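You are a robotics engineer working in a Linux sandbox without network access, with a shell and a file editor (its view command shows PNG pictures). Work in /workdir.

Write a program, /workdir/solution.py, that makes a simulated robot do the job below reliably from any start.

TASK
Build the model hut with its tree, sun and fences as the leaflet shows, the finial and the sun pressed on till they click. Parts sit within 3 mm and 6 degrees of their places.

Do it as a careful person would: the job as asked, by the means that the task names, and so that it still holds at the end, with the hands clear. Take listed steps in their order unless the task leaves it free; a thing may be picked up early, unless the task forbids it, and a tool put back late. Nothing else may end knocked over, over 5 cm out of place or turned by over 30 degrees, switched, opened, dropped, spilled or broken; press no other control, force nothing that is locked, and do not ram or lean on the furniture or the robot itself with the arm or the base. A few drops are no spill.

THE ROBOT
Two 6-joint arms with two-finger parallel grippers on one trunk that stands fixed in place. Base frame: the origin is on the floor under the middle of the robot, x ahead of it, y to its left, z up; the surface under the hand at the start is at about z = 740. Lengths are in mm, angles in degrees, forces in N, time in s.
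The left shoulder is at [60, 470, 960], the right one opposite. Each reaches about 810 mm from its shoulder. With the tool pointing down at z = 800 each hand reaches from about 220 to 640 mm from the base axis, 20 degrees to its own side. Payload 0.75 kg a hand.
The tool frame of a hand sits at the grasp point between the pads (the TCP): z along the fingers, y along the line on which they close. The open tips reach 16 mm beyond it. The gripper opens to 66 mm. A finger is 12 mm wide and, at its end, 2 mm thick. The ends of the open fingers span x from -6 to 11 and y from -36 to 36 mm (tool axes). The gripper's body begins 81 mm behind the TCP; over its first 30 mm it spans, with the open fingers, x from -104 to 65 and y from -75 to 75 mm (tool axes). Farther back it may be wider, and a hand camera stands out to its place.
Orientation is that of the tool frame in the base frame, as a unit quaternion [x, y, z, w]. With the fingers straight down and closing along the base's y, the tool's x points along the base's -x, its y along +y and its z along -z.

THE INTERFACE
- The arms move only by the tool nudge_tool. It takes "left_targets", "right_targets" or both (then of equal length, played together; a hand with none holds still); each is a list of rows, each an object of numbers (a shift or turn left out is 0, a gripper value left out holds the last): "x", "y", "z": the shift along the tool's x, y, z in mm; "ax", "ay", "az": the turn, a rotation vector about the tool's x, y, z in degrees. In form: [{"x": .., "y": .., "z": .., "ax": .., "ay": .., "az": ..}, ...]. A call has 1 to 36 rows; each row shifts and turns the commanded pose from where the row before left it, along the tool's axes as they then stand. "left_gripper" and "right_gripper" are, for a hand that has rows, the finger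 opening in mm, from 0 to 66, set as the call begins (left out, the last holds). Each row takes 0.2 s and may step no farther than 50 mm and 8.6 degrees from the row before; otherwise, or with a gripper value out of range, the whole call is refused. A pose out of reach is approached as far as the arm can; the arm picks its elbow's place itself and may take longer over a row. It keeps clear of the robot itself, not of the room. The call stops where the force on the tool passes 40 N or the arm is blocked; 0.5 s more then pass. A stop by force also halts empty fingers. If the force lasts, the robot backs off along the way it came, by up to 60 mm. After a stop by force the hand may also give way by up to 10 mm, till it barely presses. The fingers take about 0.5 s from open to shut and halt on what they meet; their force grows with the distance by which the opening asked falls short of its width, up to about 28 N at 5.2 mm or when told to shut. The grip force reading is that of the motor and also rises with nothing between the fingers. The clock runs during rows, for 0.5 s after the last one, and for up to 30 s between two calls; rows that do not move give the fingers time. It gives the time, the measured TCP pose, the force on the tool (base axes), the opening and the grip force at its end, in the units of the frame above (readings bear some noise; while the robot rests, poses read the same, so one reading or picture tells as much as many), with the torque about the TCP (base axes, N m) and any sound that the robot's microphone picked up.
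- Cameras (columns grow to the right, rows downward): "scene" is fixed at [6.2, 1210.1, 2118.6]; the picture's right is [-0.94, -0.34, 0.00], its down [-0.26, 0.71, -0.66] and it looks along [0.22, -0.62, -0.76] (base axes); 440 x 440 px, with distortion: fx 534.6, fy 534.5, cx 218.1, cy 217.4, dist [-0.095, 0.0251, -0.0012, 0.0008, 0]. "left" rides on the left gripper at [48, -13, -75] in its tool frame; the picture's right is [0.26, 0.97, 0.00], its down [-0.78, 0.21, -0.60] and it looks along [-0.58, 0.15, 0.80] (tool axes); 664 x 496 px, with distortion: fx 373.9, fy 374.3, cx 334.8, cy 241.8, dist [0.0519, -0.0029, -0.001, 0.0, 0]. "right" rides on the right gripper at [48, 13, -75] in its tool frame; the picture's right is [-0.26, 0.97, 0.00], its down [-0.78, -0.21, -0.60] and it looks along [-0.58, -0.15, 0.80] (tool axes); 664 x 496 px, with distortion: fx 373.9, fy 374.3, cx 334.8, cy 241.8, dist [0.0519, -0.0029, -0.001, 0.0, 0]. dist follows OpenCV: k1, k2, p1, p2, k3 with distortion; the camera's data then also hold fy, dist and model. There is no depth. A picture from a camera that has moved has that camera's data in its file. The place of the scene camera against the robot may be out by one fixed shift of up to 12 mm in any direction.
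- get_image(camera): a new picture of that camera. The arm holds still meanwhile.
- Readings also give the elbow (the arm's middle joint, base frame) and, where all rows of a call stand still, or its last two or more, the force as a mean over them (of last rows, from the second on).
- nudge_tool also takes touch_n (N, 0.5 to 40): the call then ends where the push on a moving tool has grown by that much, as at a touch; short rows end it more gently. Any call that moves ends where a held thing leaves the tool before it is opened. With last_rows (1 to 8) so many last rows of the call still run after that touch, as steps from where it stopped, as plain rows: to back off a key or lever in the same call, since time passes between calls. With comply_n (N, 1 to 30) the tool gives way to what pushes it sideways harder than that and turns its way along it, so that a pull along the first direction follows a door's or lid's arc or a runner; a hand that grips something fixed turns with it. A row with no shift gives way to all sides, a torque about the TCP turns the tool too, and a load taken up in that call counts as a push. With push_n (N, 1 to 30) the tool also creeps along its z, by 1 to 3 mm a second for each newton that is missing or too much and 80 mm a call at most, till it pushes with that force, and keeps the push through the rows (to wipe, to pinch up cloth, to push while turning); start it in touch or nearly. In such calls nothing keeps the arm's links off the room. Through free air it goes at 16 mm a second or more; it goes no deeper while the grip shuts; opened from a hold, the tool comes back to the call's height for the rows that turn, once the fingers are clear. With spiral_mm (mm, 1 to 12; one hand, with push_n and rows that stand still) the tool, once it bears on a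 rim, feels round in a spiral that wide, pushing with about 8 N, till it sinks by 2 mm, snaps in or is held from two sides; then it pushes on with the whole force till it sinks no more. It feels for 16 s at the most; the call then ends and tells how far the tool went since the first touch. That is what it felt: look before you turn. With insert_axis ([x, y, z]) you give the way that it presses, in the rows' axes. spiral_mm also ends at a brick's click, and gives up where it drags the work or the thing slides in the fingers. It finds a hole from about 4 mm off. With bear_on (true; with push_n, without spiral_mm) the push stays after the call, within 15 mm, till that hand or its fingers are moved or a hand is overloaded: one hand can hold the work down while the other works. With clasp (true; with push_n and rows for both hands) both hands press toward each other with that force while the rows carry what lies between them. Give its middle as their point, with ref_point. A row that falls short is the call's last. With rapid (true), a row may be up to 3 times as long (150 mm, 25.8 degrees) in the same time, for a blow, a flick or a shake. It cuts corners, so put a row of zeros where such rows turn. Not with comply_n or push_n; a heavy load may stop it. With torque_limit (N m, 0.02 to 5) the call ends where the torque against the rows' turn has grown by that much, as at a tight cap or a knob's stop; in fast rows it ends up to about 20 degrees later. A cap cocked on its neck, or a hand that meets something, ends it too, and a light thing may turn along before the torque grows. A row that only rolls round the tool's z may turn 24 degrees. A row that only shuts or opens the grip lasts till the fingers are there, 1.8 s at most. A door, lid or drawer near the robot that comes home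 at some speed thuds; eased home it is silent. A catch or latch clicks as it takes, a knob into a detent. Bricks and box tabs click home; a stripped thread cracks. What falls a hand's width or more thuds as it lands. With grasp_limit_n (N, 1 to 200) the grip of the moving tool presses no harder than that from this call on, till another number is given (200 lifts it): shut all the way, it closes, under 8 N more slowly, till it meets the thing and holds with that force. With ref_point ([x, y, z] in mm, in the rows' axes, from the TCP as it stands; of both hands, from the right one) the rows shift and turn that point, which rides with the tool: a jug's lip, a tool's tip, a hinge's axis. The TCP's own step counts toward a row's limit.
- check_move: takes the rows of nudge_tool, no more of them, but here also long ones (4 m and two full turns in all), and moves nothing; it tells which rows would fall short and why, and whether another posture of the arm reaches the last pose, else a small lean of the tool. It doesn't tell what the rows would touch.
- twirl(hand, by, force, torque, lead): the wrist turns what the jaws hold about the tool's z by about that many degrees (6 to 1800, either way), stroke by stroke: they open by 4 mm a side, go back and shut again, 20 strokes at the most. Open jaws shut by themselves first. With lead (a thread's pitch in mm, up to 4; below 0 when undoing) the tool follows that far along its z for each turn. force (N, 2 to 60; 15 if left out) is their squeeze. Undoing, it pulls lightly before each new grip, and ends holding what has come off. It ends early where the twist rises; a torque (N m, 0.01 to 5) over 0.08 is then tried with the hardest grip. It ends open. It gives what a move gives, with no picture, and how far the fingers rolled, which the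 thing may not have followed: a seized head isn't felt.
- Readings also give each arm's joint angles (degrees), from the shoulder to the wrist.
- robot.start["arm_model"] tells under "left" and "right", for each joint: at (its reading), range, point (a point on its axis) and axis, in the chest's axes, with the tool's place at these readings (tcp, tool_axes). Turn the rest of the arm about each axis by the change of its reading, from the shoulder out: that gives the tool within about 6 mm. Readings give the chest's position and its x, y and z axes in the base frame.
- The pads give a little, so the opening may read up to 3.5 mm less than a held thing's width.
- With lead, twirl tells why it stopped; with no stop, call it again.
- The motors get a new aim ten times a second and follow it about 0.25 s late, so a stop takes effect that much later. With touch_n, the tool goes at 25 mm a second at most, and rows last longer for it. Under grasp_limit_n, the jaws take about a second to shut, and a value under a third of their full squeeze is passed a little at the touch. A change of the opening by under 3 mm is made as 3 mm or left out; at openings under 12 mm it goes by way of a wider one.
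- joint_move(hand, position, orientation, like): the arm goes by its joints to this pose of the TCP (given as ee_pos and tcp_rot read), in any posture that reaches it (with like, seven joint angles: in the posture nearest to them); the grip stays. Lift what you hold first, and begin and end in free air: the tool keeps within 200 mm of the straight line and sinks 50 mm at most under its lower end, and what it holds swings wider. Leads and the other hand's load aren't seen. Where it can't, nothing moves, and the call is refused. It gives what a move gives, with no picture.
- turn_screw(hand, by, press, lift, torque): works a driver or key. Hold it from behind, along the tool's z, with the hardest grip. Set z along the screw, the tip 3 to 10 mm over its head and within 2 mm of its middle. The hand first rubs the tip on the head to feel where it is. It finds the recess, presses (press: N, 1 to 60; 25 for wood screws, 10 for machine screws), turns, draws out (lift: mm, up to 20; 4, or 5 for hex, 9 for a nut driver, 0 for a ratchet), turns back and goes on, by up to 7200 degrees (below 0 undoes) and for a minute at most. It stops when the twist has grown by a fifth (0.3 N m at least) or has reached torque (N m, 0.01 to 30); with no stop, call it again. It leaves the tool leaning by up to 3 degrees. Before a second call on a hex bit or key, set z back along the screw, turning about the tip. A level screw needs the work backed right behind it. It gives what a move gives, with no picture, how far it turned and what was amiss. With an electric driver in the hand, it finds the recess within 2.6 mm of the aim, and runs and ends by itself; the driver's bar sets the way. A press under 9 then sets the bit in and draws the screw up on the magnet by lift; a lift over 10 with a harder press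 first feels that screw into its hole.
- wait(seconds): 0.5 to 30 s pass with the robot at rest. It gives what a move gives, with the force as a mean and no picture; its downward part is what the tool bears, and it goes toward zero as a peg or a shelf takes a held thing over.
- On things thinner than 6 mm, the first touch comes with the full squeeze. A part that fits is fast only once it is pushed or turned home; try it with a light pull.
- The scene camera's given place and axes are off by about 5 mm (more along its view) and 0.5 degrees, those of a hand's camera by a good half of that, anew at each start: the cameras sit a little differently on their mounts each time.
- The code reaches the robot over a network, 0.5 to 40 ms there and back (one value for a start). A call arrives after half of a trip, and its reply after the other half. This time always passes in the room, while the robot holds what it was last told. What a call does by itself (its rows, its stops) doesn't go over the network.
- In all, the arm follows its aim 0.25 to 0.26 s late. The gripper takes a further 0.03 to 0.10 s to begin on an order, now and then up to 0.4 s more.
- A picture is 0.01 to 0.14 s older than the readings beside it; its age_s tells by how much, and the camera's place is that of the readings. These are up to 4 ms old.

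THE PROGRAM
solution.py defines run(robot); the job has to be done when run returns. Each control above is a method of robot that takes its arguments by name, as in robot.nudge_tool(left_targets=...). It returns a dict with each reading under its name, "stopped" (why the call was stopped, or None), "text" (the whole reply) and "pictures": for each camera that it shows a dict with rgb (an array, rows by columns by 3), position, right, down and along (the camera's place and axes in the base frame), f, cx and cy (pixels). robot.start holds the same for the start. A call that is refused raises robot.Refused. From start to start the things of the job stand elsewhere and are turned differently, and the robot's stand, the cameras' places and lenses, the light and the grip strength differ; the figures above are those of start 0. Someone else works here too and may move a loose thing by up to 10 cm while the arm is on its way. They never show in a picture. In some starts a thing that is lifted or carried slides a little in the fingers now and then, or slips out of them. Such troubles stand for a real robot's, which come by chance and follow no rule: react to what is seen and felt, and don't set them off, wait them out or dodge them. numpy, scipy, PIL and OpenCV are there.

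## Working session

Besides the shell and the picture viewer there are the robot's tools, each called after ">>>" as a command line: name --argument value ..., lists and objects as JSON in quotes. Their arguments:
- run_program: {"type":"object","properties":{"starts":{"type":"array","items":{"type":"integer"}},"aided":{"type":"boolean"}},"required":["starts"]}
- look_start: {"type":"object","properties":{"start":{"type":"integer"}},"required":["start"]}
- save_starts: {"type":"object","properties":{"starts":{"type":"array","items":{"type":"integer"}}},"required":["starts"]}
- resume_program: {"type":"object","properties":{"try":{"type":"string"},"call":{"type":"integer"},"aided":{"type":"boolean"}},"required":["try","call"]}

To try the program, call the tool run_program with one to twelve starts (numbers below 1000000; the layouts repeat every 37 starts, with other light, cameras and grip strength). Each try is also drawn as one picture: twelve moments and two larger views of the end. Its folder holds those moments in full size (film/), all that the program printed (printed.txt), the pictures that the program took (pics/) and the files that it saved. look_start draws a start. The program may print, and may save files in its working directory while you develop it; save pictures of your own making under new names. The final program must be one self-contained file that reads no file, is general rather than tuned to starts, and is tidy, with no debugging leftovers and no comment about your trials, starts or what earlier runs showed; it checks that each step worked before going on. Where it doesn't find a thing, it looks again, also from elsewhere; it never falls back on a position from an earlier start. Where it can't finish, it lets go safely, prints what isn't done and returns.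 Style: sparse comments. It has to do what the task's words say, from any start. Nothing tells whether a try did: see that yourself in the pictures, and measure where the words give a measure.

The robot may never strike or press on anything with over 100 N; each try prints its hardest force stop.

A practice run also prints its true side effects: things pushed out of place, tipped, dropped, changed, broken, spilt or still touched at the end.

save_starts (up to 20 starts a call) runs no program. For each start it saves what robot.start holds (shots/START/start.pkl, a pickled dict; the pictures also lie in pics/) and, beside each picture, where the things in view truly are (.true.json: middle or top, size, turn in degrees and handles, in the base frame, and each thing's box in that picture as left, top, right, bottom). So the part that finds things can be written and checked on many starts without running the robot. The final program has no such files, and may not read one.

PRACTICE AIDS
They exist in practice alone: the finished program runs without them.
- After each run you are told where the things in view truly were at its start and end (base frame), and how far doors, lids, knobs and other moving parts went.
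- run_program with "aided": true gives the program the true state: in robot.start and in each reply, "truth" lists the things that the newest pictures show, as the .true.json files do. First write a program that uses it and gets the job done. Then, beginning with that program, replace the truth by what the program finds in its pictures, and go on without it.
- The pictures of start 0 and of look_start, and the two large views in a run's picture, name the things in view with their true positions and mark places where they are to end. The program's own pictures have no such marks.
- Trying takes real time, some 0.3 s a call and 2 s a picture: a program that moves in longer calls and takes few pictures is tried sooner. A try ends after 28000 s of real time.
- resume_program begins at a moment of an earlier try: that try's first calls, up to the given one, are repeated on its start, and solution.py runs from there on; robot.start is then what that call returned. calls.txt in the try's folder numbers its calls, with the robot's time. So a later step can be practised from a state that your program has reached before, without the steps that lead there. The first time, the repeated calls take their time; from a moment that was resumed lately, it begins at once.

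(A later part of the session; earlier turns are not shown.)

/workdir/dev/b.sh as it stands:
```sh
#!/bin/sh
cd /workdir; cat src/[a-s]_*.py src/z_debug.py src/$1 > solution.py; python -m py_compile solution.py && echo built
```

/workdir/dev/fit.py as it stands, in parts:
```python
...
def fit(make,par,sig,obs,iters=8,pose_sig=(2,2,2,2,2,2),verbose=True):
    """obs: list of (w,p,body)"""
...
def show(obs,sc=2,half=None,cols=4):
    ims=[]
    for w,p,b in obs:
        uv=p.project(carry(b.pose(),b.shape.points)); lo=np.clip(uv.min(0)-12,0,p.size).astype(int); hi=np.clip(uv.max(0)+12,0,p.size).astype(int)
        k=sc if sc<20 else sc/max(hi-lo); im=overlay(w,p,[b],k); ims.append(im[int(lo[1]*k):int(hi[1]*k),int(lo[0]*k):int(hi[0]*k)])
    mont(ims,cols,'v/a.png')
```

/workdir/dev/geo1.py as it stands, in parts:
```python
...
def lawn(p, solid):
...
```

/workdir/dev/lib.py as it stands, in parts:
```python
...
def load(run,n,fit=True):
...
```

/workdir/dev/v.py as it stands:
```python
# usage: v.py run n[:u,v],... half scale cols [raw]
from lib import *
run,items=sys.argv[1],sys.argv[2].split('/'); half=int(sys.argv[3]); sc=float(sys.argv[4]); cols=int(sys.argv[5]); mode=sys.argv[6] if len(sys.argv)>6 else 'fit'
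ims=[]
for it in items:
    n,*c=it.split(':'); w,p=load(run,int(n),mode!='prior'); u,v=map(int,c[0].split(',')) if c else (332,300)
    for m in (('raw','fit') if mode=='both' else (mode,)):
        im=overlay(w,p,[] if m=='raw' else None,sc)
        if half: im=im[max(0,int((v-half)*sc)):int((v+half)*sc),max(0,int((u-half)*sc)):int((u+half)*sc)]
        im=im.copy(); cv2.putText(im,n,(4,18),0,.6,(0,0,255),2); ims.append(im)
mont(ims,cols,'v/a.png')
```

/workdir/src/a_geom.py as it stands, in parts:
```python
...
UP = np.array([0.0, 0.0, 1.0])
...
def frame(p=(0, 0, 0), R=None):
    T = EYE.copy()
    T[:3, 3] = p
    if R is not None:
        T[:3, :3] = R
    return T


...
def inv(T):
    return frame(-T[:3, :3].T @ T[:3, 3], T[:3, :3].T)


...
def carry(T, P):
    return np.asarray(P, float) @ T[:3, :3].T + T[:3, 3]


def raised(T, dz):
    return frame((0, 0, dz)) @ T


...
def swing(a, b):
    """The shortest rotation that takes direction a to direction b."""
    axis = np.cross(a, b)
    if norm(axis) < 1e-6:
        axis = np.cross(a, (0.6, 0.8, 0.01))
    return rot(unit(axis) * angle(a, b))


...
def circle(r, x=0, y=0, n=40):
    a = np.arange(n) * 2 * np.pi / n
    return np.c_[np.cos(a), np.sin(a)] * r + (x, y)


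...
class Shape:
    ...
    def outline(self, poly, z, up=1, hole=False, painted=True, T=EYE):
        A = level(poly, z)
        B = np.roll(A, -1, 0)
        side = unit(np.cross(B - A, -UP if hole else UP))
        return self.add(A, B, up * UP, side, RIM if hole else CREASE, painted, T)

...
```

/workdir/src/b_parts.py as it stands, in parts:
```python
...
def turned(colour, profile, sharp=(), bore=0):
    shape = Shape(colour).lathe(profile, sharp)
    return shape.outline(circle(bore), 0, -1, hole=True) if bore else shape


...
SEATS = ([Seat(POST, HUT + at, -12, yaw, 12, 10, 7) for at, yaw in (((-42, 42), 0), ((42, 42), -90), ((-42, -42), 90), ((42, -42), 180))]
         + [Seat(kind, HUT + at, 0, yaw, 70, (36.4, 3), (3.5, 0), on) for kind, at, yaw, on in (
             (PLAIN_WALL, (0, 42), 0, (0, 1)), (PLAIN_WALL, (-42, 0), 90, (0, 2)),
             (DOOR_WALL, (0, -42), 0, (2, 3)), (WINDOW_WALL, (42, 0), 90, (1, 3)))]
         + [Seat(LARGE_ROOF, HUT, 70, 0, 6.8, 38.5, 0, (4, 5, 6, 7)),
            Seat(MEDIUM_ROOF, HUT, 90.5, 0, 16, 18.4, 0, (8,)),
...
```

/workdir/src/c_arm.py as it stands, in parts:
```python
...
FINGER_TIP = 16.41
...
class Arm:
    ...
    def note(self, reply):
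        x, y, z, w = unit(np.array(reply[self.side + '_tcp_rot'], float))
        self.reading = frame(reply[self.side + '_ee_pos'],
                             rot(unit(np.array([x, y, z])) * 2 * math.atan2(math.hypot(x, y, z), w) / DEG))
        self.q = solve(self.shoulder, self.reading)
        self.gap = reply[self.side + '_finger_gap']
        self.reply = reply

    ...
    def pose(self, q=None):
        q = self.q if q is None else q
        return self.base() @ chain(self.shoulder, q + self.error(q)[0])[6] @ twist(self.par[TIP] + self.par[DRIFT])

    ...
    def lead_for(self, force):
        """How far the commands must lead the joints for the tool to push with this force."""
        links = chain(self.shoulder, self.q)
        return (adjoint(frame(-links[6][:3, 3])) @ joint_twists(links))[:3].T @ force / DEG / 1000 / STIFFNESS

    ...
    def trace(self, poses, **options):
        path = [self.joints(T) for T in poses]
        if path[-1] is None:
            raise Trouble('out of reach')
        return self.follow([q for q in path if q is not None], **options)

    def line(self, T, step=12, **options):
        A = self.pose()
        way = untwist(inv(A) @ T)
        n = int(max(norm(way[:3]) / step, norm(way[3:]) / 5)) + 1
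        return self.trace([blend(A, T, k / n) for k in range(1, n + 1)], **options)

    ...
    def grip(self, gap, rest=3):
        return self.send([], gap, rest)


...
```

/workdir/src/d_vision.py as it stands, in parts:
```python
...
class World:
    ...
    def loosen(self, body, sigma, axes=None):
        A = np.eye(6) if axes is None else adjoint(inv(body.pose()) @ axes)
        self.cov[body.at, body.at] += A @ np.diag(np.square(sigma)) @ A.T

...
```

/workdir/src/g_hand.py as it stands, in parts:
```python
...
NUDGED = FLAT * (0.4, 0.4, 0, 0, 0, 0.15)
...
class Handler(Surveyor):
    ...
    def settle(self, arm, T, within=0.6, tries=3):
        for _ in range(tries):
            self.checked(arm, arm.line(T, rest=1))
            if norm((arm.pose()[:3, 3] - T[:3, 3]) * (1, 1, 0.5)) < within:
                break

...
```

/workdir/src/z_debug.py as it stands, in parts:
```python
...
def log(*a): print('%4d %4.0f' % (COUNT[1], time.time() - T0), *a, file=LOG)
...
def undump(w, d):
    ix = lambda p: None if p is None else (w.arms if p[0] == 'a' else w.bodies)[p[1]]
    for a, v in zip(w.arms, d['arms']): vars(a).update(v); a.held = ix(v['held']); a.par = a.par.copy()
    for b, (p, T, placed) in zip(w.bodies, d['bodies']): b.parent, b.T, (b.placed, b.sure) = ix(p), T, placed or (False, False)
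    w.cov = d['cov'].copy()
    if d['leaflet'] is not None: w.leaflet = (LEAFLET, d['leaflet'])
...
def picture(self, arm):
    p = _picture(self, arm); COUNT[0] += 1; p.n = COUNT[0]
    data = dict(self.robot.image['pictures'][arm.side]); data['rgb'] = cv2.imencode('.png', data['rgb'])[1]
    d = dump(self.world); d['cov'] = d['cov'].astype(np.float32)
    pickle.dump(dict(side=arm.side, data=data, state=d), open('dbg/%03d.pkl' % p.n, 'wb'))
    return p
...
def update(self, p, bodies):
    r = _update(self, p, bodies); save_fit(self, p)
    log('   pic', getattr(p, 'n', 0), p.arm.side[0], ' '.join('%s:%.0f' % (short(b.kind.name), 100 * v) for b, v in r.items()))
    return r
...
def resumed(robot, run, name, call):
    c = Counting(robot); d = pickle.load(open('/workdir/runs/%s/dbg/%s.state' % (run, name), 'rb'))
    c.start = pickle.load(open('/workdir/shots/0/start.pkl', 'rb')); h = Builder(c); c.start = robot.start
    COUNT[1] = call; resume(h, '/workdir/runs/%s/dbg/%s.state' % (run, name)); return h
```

```bash
cd /workdir && grep -v "^right_\|^chest\|joint\|elbow\|tcp_rot" runs/017_start0/log.txt | cut -c1-260; python dev/v.py 017_start0 1:350,240/2:350,240/3:350,240/4:350,240 110 2.4 4 raw
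```

```text
 516  150 gap 22.9
 518  155 t: 898.2
left_ee_pos: [402.3, 197.0, 925.0]
left_force: [-0.9, 0.1, -6.9]
left_mean force: [-0.9, 1.11, -6.06]
left_torque: [-0.16, -0.18, -0.03]
left_finger_gap: 22.9
left_grasp_force: 27.5
 529  171 t: 912.7
left_ee_pos: [404.0, 196.4, 938.8]
left_force: [1.3, -0.1, 14.5]
left_mean force: [0.18, 0.37, 13.01]
left_torque: [0.12, 0.19, 0.0]
left_finger_gap: 3.8
left_grasp_force: 0.6
 530  176 t: 915.6
left_ee_pos: [405.2, 195.7, 938.7]
left_force: [0.3, 0.5, 23.6]
left_mean force: [0.47, 0.08, 22.6]
left_torque: [0.18, 0.34, 0.01]
left_finger_gap: 4.0
left_grasp_force: 0.1
 531  182 t: 918.5
left_ee_pos: [406.2, 194.7, 937.7]
left_force: [-2.7, 2.3, 32.9]
left_mean force: [-1.48, 1.47, 32.29]
left_torque: [0.2, 0.39, 0.03]
left_finger_gap: 5.8
left_grasp_force: 8.7
 540  192 gap 22.9
 542  196 t: 931.1
left_ee_pos: [401.1, 198.2, 925.8]
left_force: [0.3, -0.5, -6.1]
left_mean force: [0.1, 0.42, -5.88]
left_torque: [-0.18, -0.21, -0.02]
left_finger_gap: 22.9
left_grasp_force: 27.9
 544  202 ]
```

View /workdir/v/a.png

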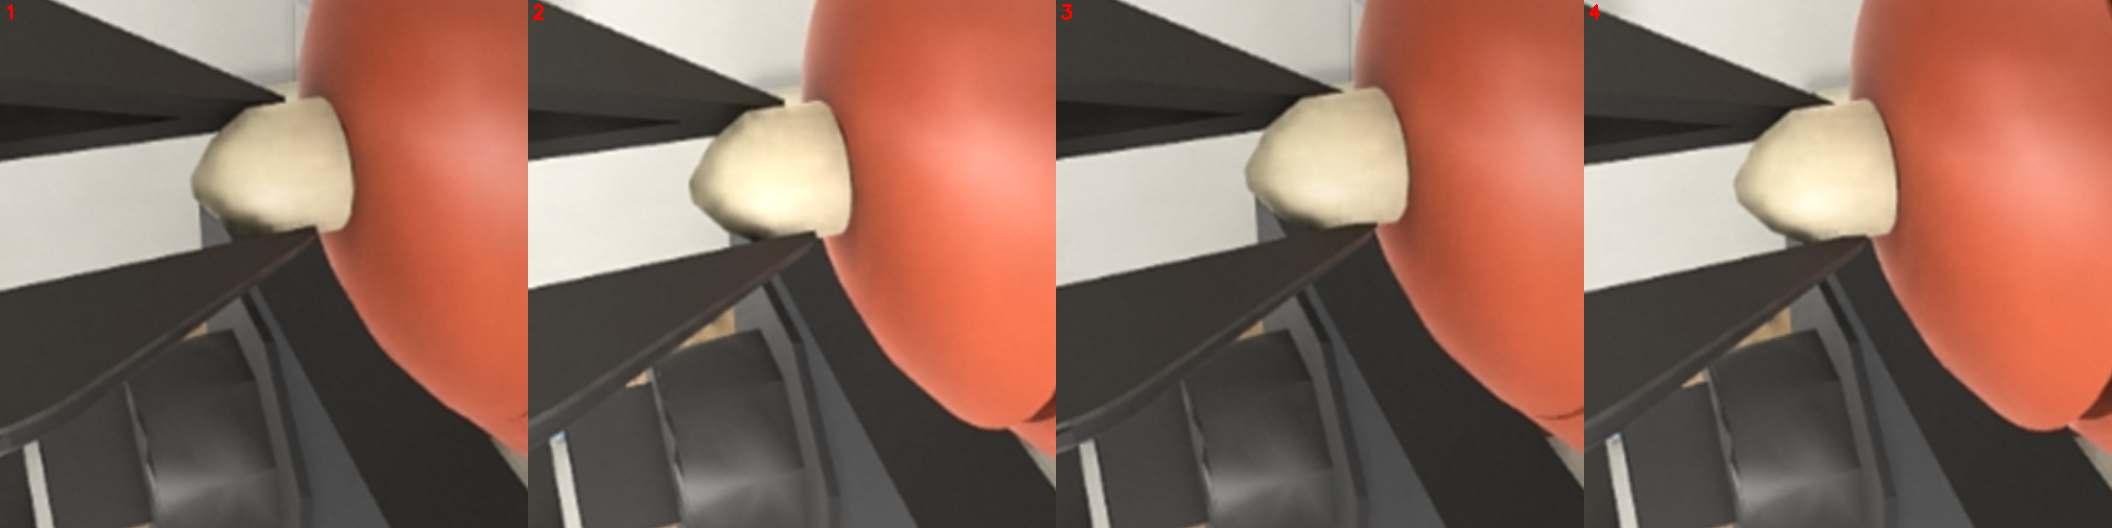

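```bash
cd /workdir && grep -n "^\s*5[0-9][0-9] .*\[" runs/017_start0/log.txt | cut -c1-700 | head -5; sed -n '/ 531  182 t/,/ 531  182 \[/p' runs/017_start0/log.txt | cut -c1-200
```

```text
24: 520  159 right_elbow: [239.0, -269.2, 1104.9]
50: 529  171 ['stopped', 'text', 't', 'left_ee_pos', 'left_tcp_rot', 'left_force', 'left_mean force', 'left_torque', 'left_finger_gap', 'left_grasp_force', 'left_joint angles', 'left_elbow', 'right_ee_pos', 'right_tcp_rot', 'right_force', 'right_mean force', 'right_torque', 'right_finger_gap', 'right_grasp_force', 'right_joint angles', 'right_elbow', "left joints allow a turn about the tool's z of", 'chest position', 'chest axes', 'pictures']
73: 530  176 ['stopped', 'text', 't', 'left_ee_pos', 'left_tcp_rot', 'left_force', 'left_mean force', 'left_torque', 'left_finger_gap', 'left_grasp_force', 'left_joint angles', 'left_elbow', 'right_ee_pos', 'right_tcp_rot', 'right_force', 'right_mean force', 'right_torque', 'right_finger_gap', 'right_grasp_force', 'right_joint angles', 'right_elbow', "left joints allow a turn about the tool's z of", 'chest position', 'chest axes', 'pictures']
96: 531  182 ['stopped', 'text', 't', 'left_ee_pos', 'left_tcp_rot', 'left_force', 'left_mean force', 'left_torque', 'left_finger_gap', 'left_grasp_force', 'left_joint angles', 'left_elbow', 'right_ee_pos', 'right_tcp_rot', 'right_force', 'right_mean force', 'right_torque', 'right_finger_gap', 'right_grasp_force', 'right_joint angles', 'right_elbow', "left joints allow a turn about the tool's z of", 'chest position', 'chest axes', 'pictures']
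97: 532  184 REPLY stopped in row 2 (left hand): the held thing left the tool; the commanded pose is now the measured one ["left joints allow a turn about the tool's z of: [170.0, -170.0]", 'stopped in row 2 (left hand): the held thing left the tool; the commanded pose is now the measured one']
 531  182 t: 918.5
left_ee_pos: [406.2, 194.7, 937.7]
left_tcp_rot: [0.355, 0.934, 0.008, 0.031]
left_force: [-2.7, 2.3, 32.9]
left_mean force: [-1.48, 1.47, 32.29]
left_torque: [0.2, 0.39, 0.03]
left_finger_gap: 5.8
left_grasp_force: 8.7
left_joint angles: [39.4, 17.3, 0.0, 90.5, -2.1, 69.2, -1.6]
left_elbow: [172.9, 376.9, 1229.2]
right_ee_pos: [422.5, 130.1, 934.0]
right_tcp_rot: [0.793, 0.107, 0.079, -0.594]
right_force: [-0.8, -0.8, -0.5]
right_mean force: [0.11, 0.13, -0.03]
right_torque: [0.03, 0.01, 0.01]
right_finger_gap: 65.6
right_grasp_force: 0.1
right_joint angles: [48.4, 50.4, 0.0, 62.1, 91.3, 39.7, 148.9]
right_elbow: [239.0, -269.2, 1104.9]
left joints allow a turn about the tool's z of: [170.0, -170.0]
chest position: [-0.5, 0.0, 960.0]
chest axes: [[1.0, 0.0, 0.0006], [0.0, 1.0, 0.0], [-0.0006, 0.0, 1.0]]
 531  182 ['stopped', 'text', 't', 'left_ee_pos', 'left_tcp_rot', 'left_force', 'left_mean force', 'left_torque', 'left_finger_gap', 'left_grasp_force', 'left_joint angles', 'left_elbow', 'right_ee_po
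```

```bash
cd /workdir && cat > src/t_exp.py <<'E'
def run(robot):
    h = resumed(robot, '016_start0', 'seat12', 445); w = h.world
    try:
        d = pickle.load(open('/workdir/runs/016_start0/dbg/010.pkl', 'rb'))['state']; undump(w, d); w.cov = w.cov.astype(float)
        for a in h.arms: a.note(robot.start)
        seat = SEATS[11]; part = h.filled[seat]; arm = h.arms[0]; roof = h.filled[SEATS[10]]
        def look(tag):
            for b in (part, roof): w.loosen(b, np.array([1, 1, 1, .3, .3, 0]))
            w.loosen(w.lawn, NUDGED)
            for p in (h.picture(arm.other), h.picture(arm)): w.update(p, w.bodies[:3] + [part, roof])
            L = inv(w.lawn.pose() @ seat.T)
            log(tag, 'fin', carry(L, part.pose()[:3, 3]), 'roof', carry(L @ roof.pose(), (0, 0, 20)), 'tip', carry(L @ arm.pose(), (3.5, 0, FINGER_TIP)))
        look('before')
        R = arm.pose()[:3, :3]; R = swing(R[:, 2], -UP) @ R
        top = carry(part.pose(), (0, 0, 26)); T = frame(top - R @ (3.5, 0, FINGER_TIP), R)
        arm.line(raised(T, 15)); arm.grip(6, 5); h.settle(arm, raised(T, 5)); arm.line(T, step=2, lead=0)
        look('touch')
        side = np.zeros(3)
        for f in (6, 12, 16, 20, 24, 28, 32, 36, 40):
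            arm.trace([T] * 2, lead=arm.lead_for(side - f * UP), rest=2)
            side += (T - arm.pose())[:3, 3] * (1, 1, 0)
            log('mean', arm.reply['left_mean force'], side)
            look(f)
        arm.trace([T] * 2, lead=arm.lead_for((side - f * UP) / 2)); arm.trace([raised(T, z) for z in (0, 4, 10, 18, 25)], rest=1); arm.line(raised(T, 25))
        look('after')
    except Exception:
        log(traceback.format_exc()); print(traceback.format_exc()[-300:])
E
dev/b.sh t_exp.py
```

```text
built
```

>>> resume_program --try "016_start0" --call 445

```text
start 0: the program ran to its end; ended at 845 s after 40 calls; force stops 0; side effects: none; picture: runs/018_start0/film.png
truly, at the start (base frame, mm): model lawn middle [465.0, 174.0, 753.0], turned 0.0 degrees; grooved corner post middle [354.0, 531.0, 789.0], turned -90.0 degrees; grooved corner post middle [354.0, 475.0, 789.0], turned -90.0 degrees; grooved corner post middle [354.0, 419.0, 789.0], turned -90.0 degrees; grooved corner post middle [353.0, 363.0, 789.0], turned -90.0 degrees; door wall middle [492.0, 501.0, 783.0], turned -90.0 degrees; window wall middle [491.0, 391.0, 783.0], turned -90.0 degrees; plain wall middle [567.0, 500.0, 783.0], turned -90.0 degrees; plain wall middle [566.0, 390.0, 783.0], turned -90.0 degrees; picket fence middle [420.0, 502.0, 770.0], turned -90.0 degrees; picket fence middle [419.0, 392.0, 770.0], turned -90.0 degrees; large roof tier middle [532.0, -151.0, 772.0], turned -93.0 degrees; medium roof tier middle [379.0, -135.0, 776.0], turned -93.0 degrees; small roof tier middle [339.0, -323.0, 773.0], turned -145.0 degrees; tree trunk middle [443.0, -292.0, 801.0], turned -93.0 degrees; large tree crown middle [501.0, -284.0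, 769.0], turned -93.0 degrees
truly, at the end (base frame, mm): model lawn middle [419.0, 177.0, 753.0], turned 1.0 degrees; grooved corner post middle [440.0, 153.0, 795.0], turned 91.0 degrees; grooved corner post middle [355.0, 152.0, 795.0], turned 1.0 degrees; grooved corner post middle [439.0, 237.0, 795.0], turned -179.0 degrees; grooved corner post middle [355.0, 237.0, 795.0], turned -89.0 degrees; plain wall middle [396.0, 237.0, 801.0], turned -180.0 degrees; picket fence middle [420.0, 502.0, 770.0], turned -90.0 degrees; picket fence middle [419.0, 392.0, 770.0], turned -90.0 degrees; large roof tier middle [398.0, 194.0, 850.0], turned 15.0 degrees; medium roof tier middle [398.0, 194.0, 875.0], turned -178.0 degrees; small roof tier middle [398.0, 193.0, 897.0], turned 36.0 degrees; tree trunk middle [441.0, -293.0, 801.0], turned -93.0 degrees; small tree crown middle [661.0, -204.0, 753.0], turned 107.0 degrees; sun pole middle [529.0, 446.0, 821.0], turned -90.0 degrees; roof finial middle [398.0, 193.0, 912.0], turned 44.0 degrees; wooden sun middle [486.0, 294.0, 756.0], turned -47.0 degrees
```

```bash
cd /workdir && cut -c1-170 runs/018_start0/log.txt
```

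```text
 447   81    pic 1 r law:80 tra:100 fin:78 sr:87
 447   82    pic 2 l law:98 tra:100 tra:89 fin:100 sr:69
 447   82 before fin [ 1.21 -1.4   0.97] roof [ 1.12 -1.23  0.56] tip [ 0.9  -0.77 38.05]
 453   88    pic 3 r law:80 tra:99 fin:94 sr:88
 453   88    pic 4 l law:98 tra:97 tra:80 fin:96 sr:76
 453   88 touch fin [ 1.22 -1.43  1.12] roof [ 1.23 -1.24  0.79] tip [ 1.25 -2.08 27.34]
 454   90     lead [ 0.    0.57  0.43 -0.05 -0.07  0.  ] err [-0.08 -0.12 -1.8 ] F [-1.2, 0.6, 5.5] [-0.12, -0.18, -0.02] 6.6
 454   90 mean [1.73, -2.21, 8.46] [0.08 0.12 0.  ]
 456   92    pic 5 r tra:99 fin:90 sr:90
 456   92    pic 6 l law:97 tra:100 tra:73 fin:88 sr:85
 456   92 6 fin [ 0.72 -1.62  0.9 ] roof [ 1.07 -1.24  0.7 ] tip [ 0.45 -1.55 25.33]
 457   96     lead [ 0.02  1.14  0.85 -0.06 -0.15  0.  ] err [-0.13  0.09 -1.75] F [0.3, -1.3, 8.6] [-0.01, -0.03, 0.03] 6.6
 457   96 mean [0.55, -1.12, 7.76] [0.21 0.03 0.  ]
 459   98    pic 7 r law:70 tra:100 fin:93 sr:91
 459   98    pic 8 l law:98 tra:99 tra:79 fin:82 sr:78
 459   98 12 fin [ 0.71 -1.53  0.94] roof [ 1.08 -1.17  0.76] tip [ 0.51 -1.44 25.33]
 460  103     lead [ 0.03  1.52  1.12 -0.09 -0.25 -0.  ] err [ 0.07  0.44 -1.82] F [-3.8, 0.6, 9.7] [-0.2, -0.17, 0.0] 6.6
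 460  103 mean [-3.18, 2.03, 10.22] [ 0.14 -0.41  0.  ]
 462  105    pic 9 r law:80 tra:99 fin:93 sr:89
 462  105    pic 10 l law:98 tra:97 tra:79 fin:81 sr:80
 462  105 16 fin [ 0.66 -1.36  0.99] roof [ 0.99 -1.1   0.85] tip [ 0.54 -1.21 25.3 ]
 463  108     lead [-0.04  1.9   1.39 -0.17 -0.37 -0.  ] err [ 0.05  0.54 -2.14] F [-0.4, 0.7, 16.3] [0.01, -0.01, 0.0] 6.7
 463  108 mean [-0.14, 0.08, 16.18] [ 0.09 -0.95  0.  ]
 465  110    pic 11 r law:80 tra:99 fin:93 sr:87
 465  110    pic 12 l law:98 tra:100 tra:77 fin:84 sr:72
 465  110 20 fin [ 0.67 -1.33  0.89] roof [ 0.87 -1.09  0.75] tip [ 0.55 -1.08 25.02]
 466  113     lead [-0.12  2.27  1.65 -0.26 -0.53 -0.  ] err [-0.51  0.66 -3.06] F [2.6, 0.6, 17.4] [-0.01, 0.12, 0.03] 6.9
 466  113 mean [1.96, -0.97, 17.13] [ 0.6  -1.61  0.  ]
 468  115    pic 13 r law:82 tra:99 fin:87 sr:87
 468  115    pic 14 l law:96 tra:100 tra:75 fin:83 sr:73
 468  115 24 fin [ 0.55 -1.31  0.19] roof [ 0.49 -0.93  0.87] tip [ 0.29 -1.06 24.26]
 469  118     lead [-0.15  2.65  1.87 -0.32 -0.85  0.  ] err [-0.44  0.32 -3.21] F [4.2, -3.0, 16.6] [0.13, 0.22, 0.05] 7.0
 469  118 mean [5.22, -2.24, 16.49] [ 1.04 -1.93  0.  ]
 471  120    pic 15 r law:80 tra:100 fin:90 sr:90
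 471  120    pic 16 l law:97 tra:100 tra:75 fin:86 sr:75
 471  120 28 fin [ 0.48 -1.46  0.07] roof [ 0.4  -1.08  0.8 ] tip [ 0.32 -1.33 24.11]
 472  123     lead [-0.15  3.03  2.11 -0.34 -1.06  0.  ] err [-0.5   0.1  -3.22] F [-1.0, 2.3, 14.8] [-0.1, -0.2, 0.03] 7.0
 472  123 mean [1.17, 0.76, 16.75] [ 1.54 -2.03  0.  ]
 474  125    pic 17 r law:73 tra:100 fin:86 sr:90
 474  125    pic 18 l law:97 tra:100 tra:75 fin:85 sr:72
 474  125 32 fin [ 0.59 -1.71 -0.02] roof [ 0.54 -1.34  0.72] tip [ 0.48 -1.63 23.89]
 475  129     lead [-0.11  3.4   2.37 -0.33 -1.21  0.  ] err [-0.68  0.05 -3.21] F [2.1, -0.6, 20.1] [-0.03, 0.13, 0.04] 7.0
 475  129 mean [2.31, 0.14, 19.69] [ 2.22 -2.08  0.  ]
 477  131    pic 19 r law:64 tra:99 fin:89 sr:89
 477  131    pic 20 l law:97 tra:97 tra:75 fin:84 sr:72
 477  131 36 fin [ 0.57 -1.7  -0.05] roof [ 0.53 -1.34  0.7 ] tip [ 0.39 -1.61 23.86]
 478  135     lead [-0.04  3.78  2.61 -0.3  -1.43 -0.  ] err [ 0.12 -0.27 -3.6 ] F [-0.9, 0.5, 23.4] [-0.1, -0.14, 0.0] 6.9
 478  135 mean [0.59, -0.37, 24.91] [ 2.1 -1.8  0. ]
 480  136    pic 21 r law:82 tra:100 fin:90 sr:90
 480  137    pic 22 l law:96 tra:97 tra:77 fin:85 sr:78
 480  137 40 fin [ 0.78 -1.85 -0.19] roof [ 0.77 -1.51  0.63] tip [ 0.6  -1.8  23.66]
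 481  141 REPLY stopped in row 2 (left hand): the held thing left the tool; the commanded pose is now the measured one ["left joints allow a turn about the tool's z of: [
 481  141     lead [-0.01  1.89  1.32 -0.14 -0.65 -0.  ] err [ 0.73  0.15 -1.72] F [-2.9, 2.7, 2.0] [-0.2, -0.19, -0.02] 5.3
 485  145    pic 23 r law:75 tra:99 fin:87 sr:88
 485  145    pic 24 l law:94 tra:97 tra:87 fin:97 sr:78
 485  145 after fin [ 0.64 -1.91  0.14] roof [ 0.62 -1.55  0.96] tip [ 0.32 -2.23 55.61]
```

```bash
cd /workdir && cat dev/fit.py dev/f5.py | head -90
```

```text
"""shape-parameter fit: every observation has its own free pose (weak prior)"""
from lib import *
def fit(make,par,sig,obs,iters=8,pose_sig=(2,2,2,2,2,2),verbose=True):
    """obs: list of (w,p,body)"""
    keys=list(par); x=np.array([par[k] for k in keys],float); x0=x.copy(); sig=np.array([sig.get(k,1.) for k in keys]); D=[np.zeros(6) for _ in obs]; T0=[b.pose() for w,p,b in obs]
    for it in range(iters):
        sh=make(**dict(zip(keys,x))); dE=[(make(**dict(zip(keys,x+1e-3*np.eye(len(x))[k]))).edges[:,:6]-sh.edges[:,:6])/1e-3 for k in range(len(x))]
        n=len(x)+6*len(obs); H=np.zeros((n,n)); g=np.zeros(n); H[:len(x),:len(x)]=np.diag(1/sig**2); g[:len(x)]=(x0-x)/sig**2; res=[]
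        reach=5 if it<2 else 3
        for k,(w,p,b) in enumerate(obs):
            b.shape=sh; b.parent=None; b.T=T0[k]@twist(D[k]); m=w.marks(p,b); single_out([m]); o=p.sharp_edges(m,reach); f=np.isfinite(o)&m.alone
            A=np.zeros((m.count,n)); at=slice(len(x)+6*k,len(x)+6*k+6); A[:,at]=m.rows
            for j,d in enumerate(dE): A[:,j]=((d[m.edge,:3]*(1-m.share[:,None])+d[m.edge,3:]*m.share[:,None])*m.rows[:,:3]).sum(1)
            A,o=A[f],o[f]; wt=1/(1+(o/(2 if it<3 else .7))**2)/.7**2
            H+=A.T@(A*wt[:,None]); g+=A.T@(wt*o); S=np.diag(1/np.square(pose_sig)); H[at,at]+=S; g[at]-=S@D[k]; res.append(np.median(np.abs(o)) if len(o) else -1)
        s=np.linalg.solve(H,g); x+=s[:len(x)]
        for k in range(len(obs)): D[k]=D[k]+s[len(x)+6*k:len(x)+6*k+6]
    sd=np.sqrt(np.diag(np.linalg.inv(H)))
    if verbose: print(' '.join('%s=%.2f(%.2f)'%(k,v,e) for k,v,e in zip(keys,x,sd))); print('res',np.array(res))
    return dict(zip(keys,x)),D
def show(obs,sc=2,half=None,cols=4):
    ims=[]
    for w,p,b in obs:
        uv=p.project(carry(b.pose(),b.shape.points)); lo=np.clip(uv.min(0)-12,0,p.size).astype(int); hi=np.clip(uv.max(0)+12,0,p.size).astype(int)
        k=sc if sc<20 else sc/max(hi-lo); im=overlay(w,p,[b],k); ims.append(im[int(lo[1]*k):int(hi[1]*k),int(lo[0]*k):int(hi[0]*k)])
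    mont(ims,cols,'v/a.png')
from f4 import *
o3=obs_of([(R,29,15),(R,30,15),(R,26,15),(R,27,15),(R,28,15)])
mk=lambda r,h,t,q,b,r0,r1,h1: turned('cream',[(0,0),(r0,0),(r,b),(r,h),(r1,h1),(0,t)],(1,)).outline(circle(q),0,-1,hole=True)
fit(mk,dict(r=12,h=16,t=26,q=6.6,b=3,r0=11,r1=8,h1=22),dict(r=.05,h=2,t=2,b=2),o3,iters=12)
o5=obs_of([(R,40,17),(R,39,17),(R,33,17),(R,32,17),(R,26,17)])
mk=lambda a,b,c,q: turned('leaf',[(0,0)]+oval(a,b,c,0,22,7)+[(0,22)],(1,7)).outline(circle(q),22,hole=True)
fit(mk,dict(a=28,b=28,c=11,q=5.4),dict(a=.1,b=4,c=2),o5,pose_sig=(2,2,.2,.3,.3,.1),iters=12)
def multi(run,ns,k,shape,T,sig):
    o=[]
    for n in ns:
        w,p=load(run,n); b=w.parts[k]; b.shape=shape; w.cov[:]=0; w.put(b,T,sig); r=w.align(p,[b]); print(n,names(r),b.pose()[:3,3]); o.append((w,p,b))
    return o
mk=lambda a,b,c: turned('leaf',[(0,0)]+oval(a,b,c,0,c+b,12),(1,))
o6=multi(P,(15,16,17),18,mk(21,21,6),frame((597.5,-341,740)),(3,3,.2,.1,.1,0))
fit(mk,dict(a=21,b=21,c=6),dict(a=.5,b=1,c=1),o6,pose_sig=(.7,.7,.2,.1,.1,.1))
w,p=load(P,13); S=w.trays['left'].pose()
print(S[:3,3],w.parts[11].pose()[:3,3] if w.parts[11].T is not None else None)
ims=[load(P,n) for n in (12,13,14)]
print(likely_places(ims[-1][0],[p for w,p in ims],ims[-1][0].parts[11],2))
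pl=likely_places(ims[-1][0],[p for w,p in ims],ims[-1][0].parts[11],1)[0][1]
mk=lambda a,c: turned('orange',[(0,0)]+oval(a,a,c,0,c+a,14),(1,))
o7=multi(P,(12,13,14),11,mk(18,14.2),frame((*pl[:2],758)),(5,5,.2,.1,.1,0))
fit(mk,dict(a=18,c=14.2),dict(a=.5,c=1),o7,pose_sig=(.7,.7,.2,.1,.1,.1))
o8=obs_of([(P,n,10) for n in range(40,47)])
mk=lambda r,h,k,t: turned('blue',[(0,0),(r-.6,0),(r,.6),(r,h),(0,h)],(3,)).lathe(peg(k,h,t),painted=False)
fit(mk,dict(r=6,h=138,k=3.2,t=150),dict(t=2,h=2),o8)
show(o3[:3]+o5[:2]+o6[:2]+o7[:2]+o8[:6],380,cols=5)
```

```bash
cd /workdir && cat > dev/f6.py <<'E'
from fit import *
def obs_of(items):
    o=[]
    for r,n,k in items:
        w,p=load(r,n); o.append((w,p,w.parts[k]))
    return o
R='016_start0'
o=obs_of([(R,n,17) for n in (33,34,35,36,37,38,39,39,39,40)])
mk=lambda r0,r1,r2,r3,r4,r5,h,q: turned('leaf',[(0,0),(r0,0),(r1,4),(r2,9),(r3,14),(r4,18),(r5,h),(0,h)],(1,6),5.4).outline(circle(q),h,hole=True)
fit(mk,dict(r0=24.6,r1=26.2,r2=27.4,r3=27.9,r4=27.6,r5=26.6,h=22,q=5.5),dict(r3=.15,h=.2),o,pose_sig=(3,3,3,3,3,1),iters=14)
show([o[k] for k in (0,1,3,4,5,6,9)],500,cols=4)
E
cd dev && python f6.py 2>&1 | tail -4; ls v 2>/dev/null
```

```text
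r0=21.68(0.46) r1=26.63(0.11) r2=27.87(0.11) r3=27.82(0.10) r4=27.86(0.11) r5=26.89(0.10) h=22.44(0.09) q=5.79(0.03)
res [0.42 0.14 0.2  0.14 0.16 0.12 0.2  0.2  0.2  0.14]
```

```bash
cd /workdir && ls -la v/a.png dev/v/a.png 2>&1; cat dev/mont.py
```

```text
ls: cannot access 'dev/v/a.png': No such file or directory
-rw-r--r-- 1 agent agent 958109 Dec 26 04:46 v/a.png
import sys,pickle,numpy as np,cv2
def mont(ims,cols,out,scale=1):
    h=max(i.shape[0] for i in ims);w=max(i.shape[1] for i in ims)
    ims=[np.pad(i,((0,h-i.shape[0]),(0,w-i.shape[1]),(0,0))) for i in ims]
    while len(ims)%cols: ims.append(np.zeros_like(ims[0]))
    M=np.vstack([np.hstack(ims[i:i+cols]) for i in range(0,len(ims),cols)])
    if scale!=1: M=cv2.resize(M,None,fx=scale,fy=scale,interpolation=cv2.INTER_CUBIC if scale>1 else cv2.INTER_AREA)
    cv2.imwrite(out,M)
if __name__=='__main__':
    L=pickle.load(open(sys.argv[1]+'/log.pkl','rb'))
    if len(sys.argv)==2:
        print([(i,e['tag']) for i,e in enumerate(L)]); sys.exit()
    ims=[]
    for i in sys.argv[2].split(','):
        im=L[int(i)]['pic']['rgb'][:,:,::-1].copy(); cv2.putText(im,i,(5,20),0,0.7,(0,0,255),2); ims.append(im)
    mont(ims,int(sys.argv[3]) if len(sys.argv)>3 else 3,'v/a.png',float(sys.argv[4]) if len(sys.argv)>4 else 1)
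```

```bash
cd /workdir && python dev/f6.py 2>&1 | tail -2
```

```text
r0=21.68(0.46) r1=26.63(0.11) r2=27.87(0.11) r3=27.82(0.10) r4=27.86(0.11) r5=26.89(0.10) h=22.44(0.09) q=5.79(0.03)
res [0.42 0.14 0.2  0.14 0.16 0.12 0.2  0.2  0.2  0.14]
```

View /workdir/v/a.png

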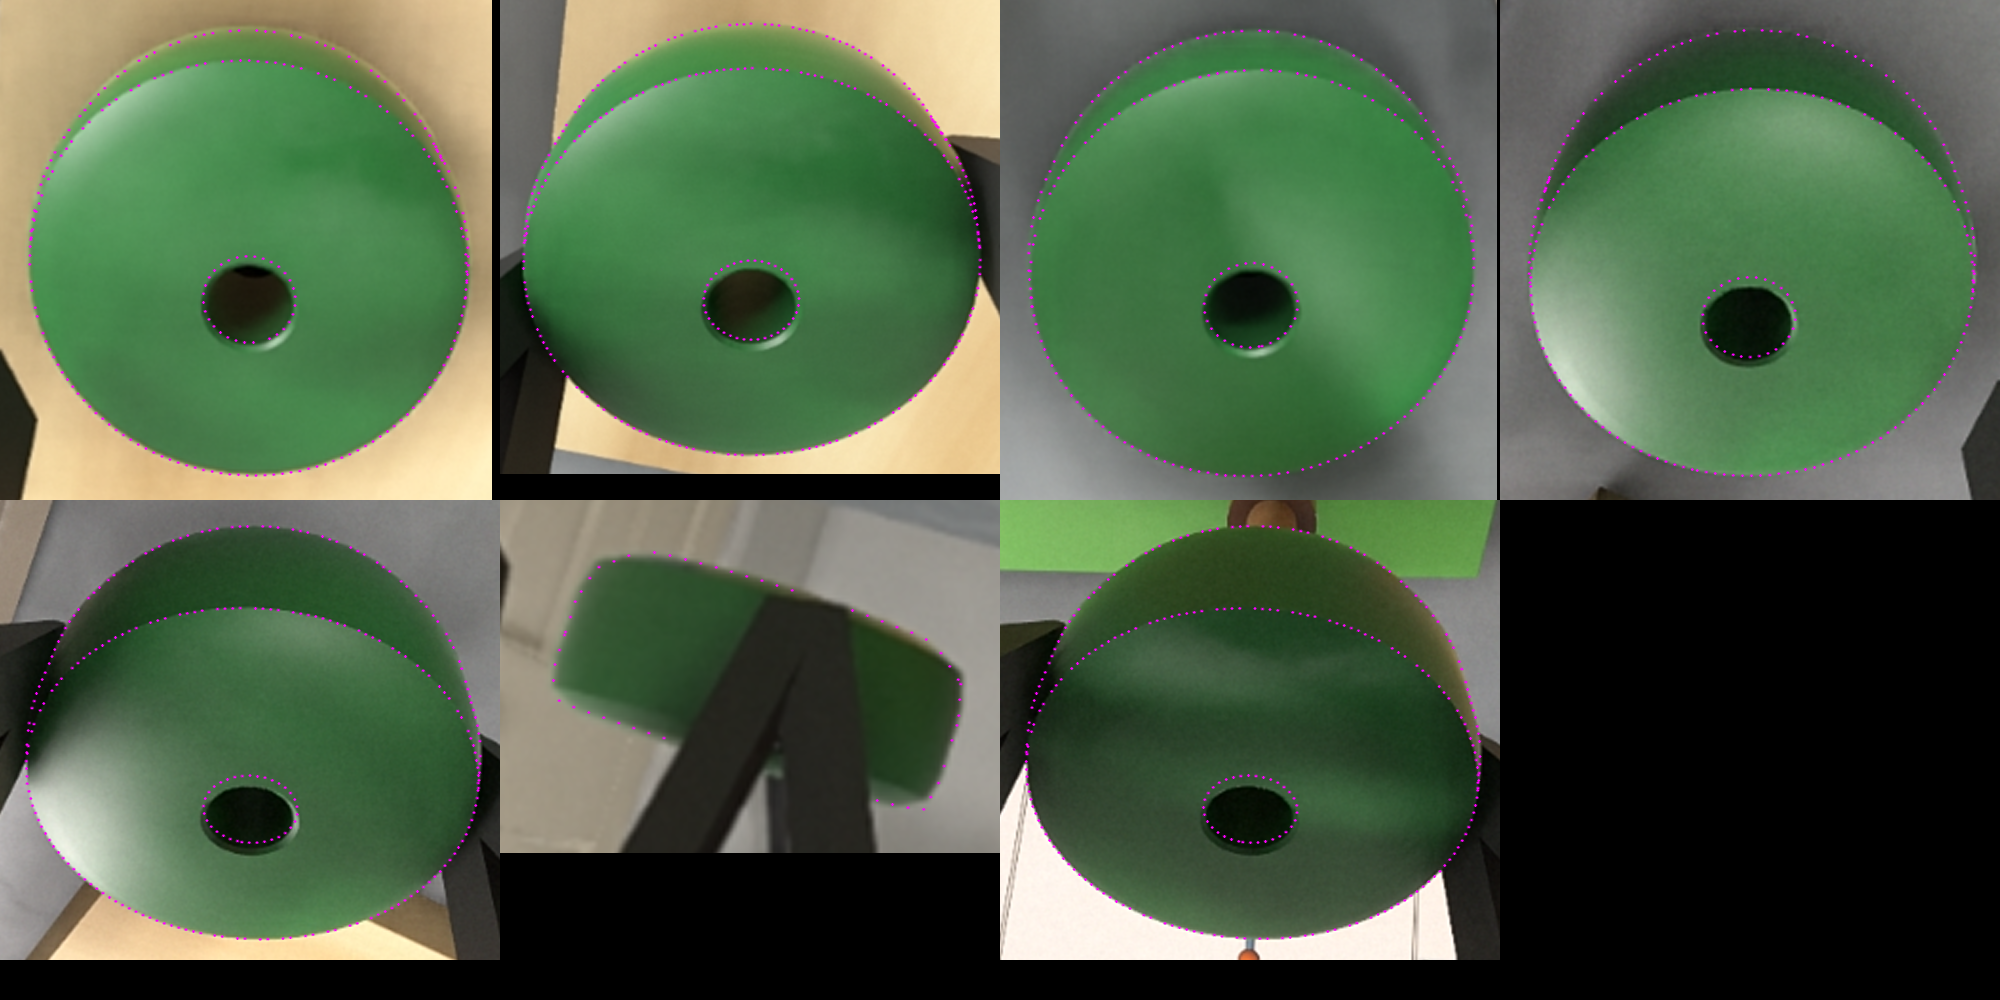

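```bash
cd /workdir && cat > dev/f6.py <<'E'
from fit import *
def obs_of(items):
    o=[]
    for r,n,k in items:
        w,p=load(r,n); o.append((w,p,w.parts[k]))
    return o
R='016_start0'
o=obs_of([(R,n,17) for n in (33,34,35,36,37,38,39,39,39,40)])
mk=lambda r0,r1,z1,r2,r3,r5,hc,h,q: turned('leaf',[(0,0),(r0,0),(r1,z1),(r2,8),(r3,14),(r5,hc),(q+.5,h),(0,h)],(5,),5.4).outline(circle(q),h,hole=True)
fit(mk,dict(r0=20,r1=26,z1=2,r2=27.4,r3=27.9,r5=27,hc=20,h=22,q=5.5),dict(r3=.15,h=.1,r0=4),o,pose_sig=(3,3,3,3,3,1),iters=16)
show([o[k] for k in (0,1,4,6)],500,cols=4)
E
python dev/f6.py 2>&1 | tail -2
```

```text
r0=18.93(0.63) r1=26.38(0.12) z1=2.30(0.16) r2=27.75(0.12) r3=27.73(0.11) r5=26.73(0.11) hc=20.88(0.09) h=22.22(0.08) q=5.31(0.03)
res [0.4  0.11 0.22 0.14 0.13 0.11 0.24 0.24 0.24 0.11]
```

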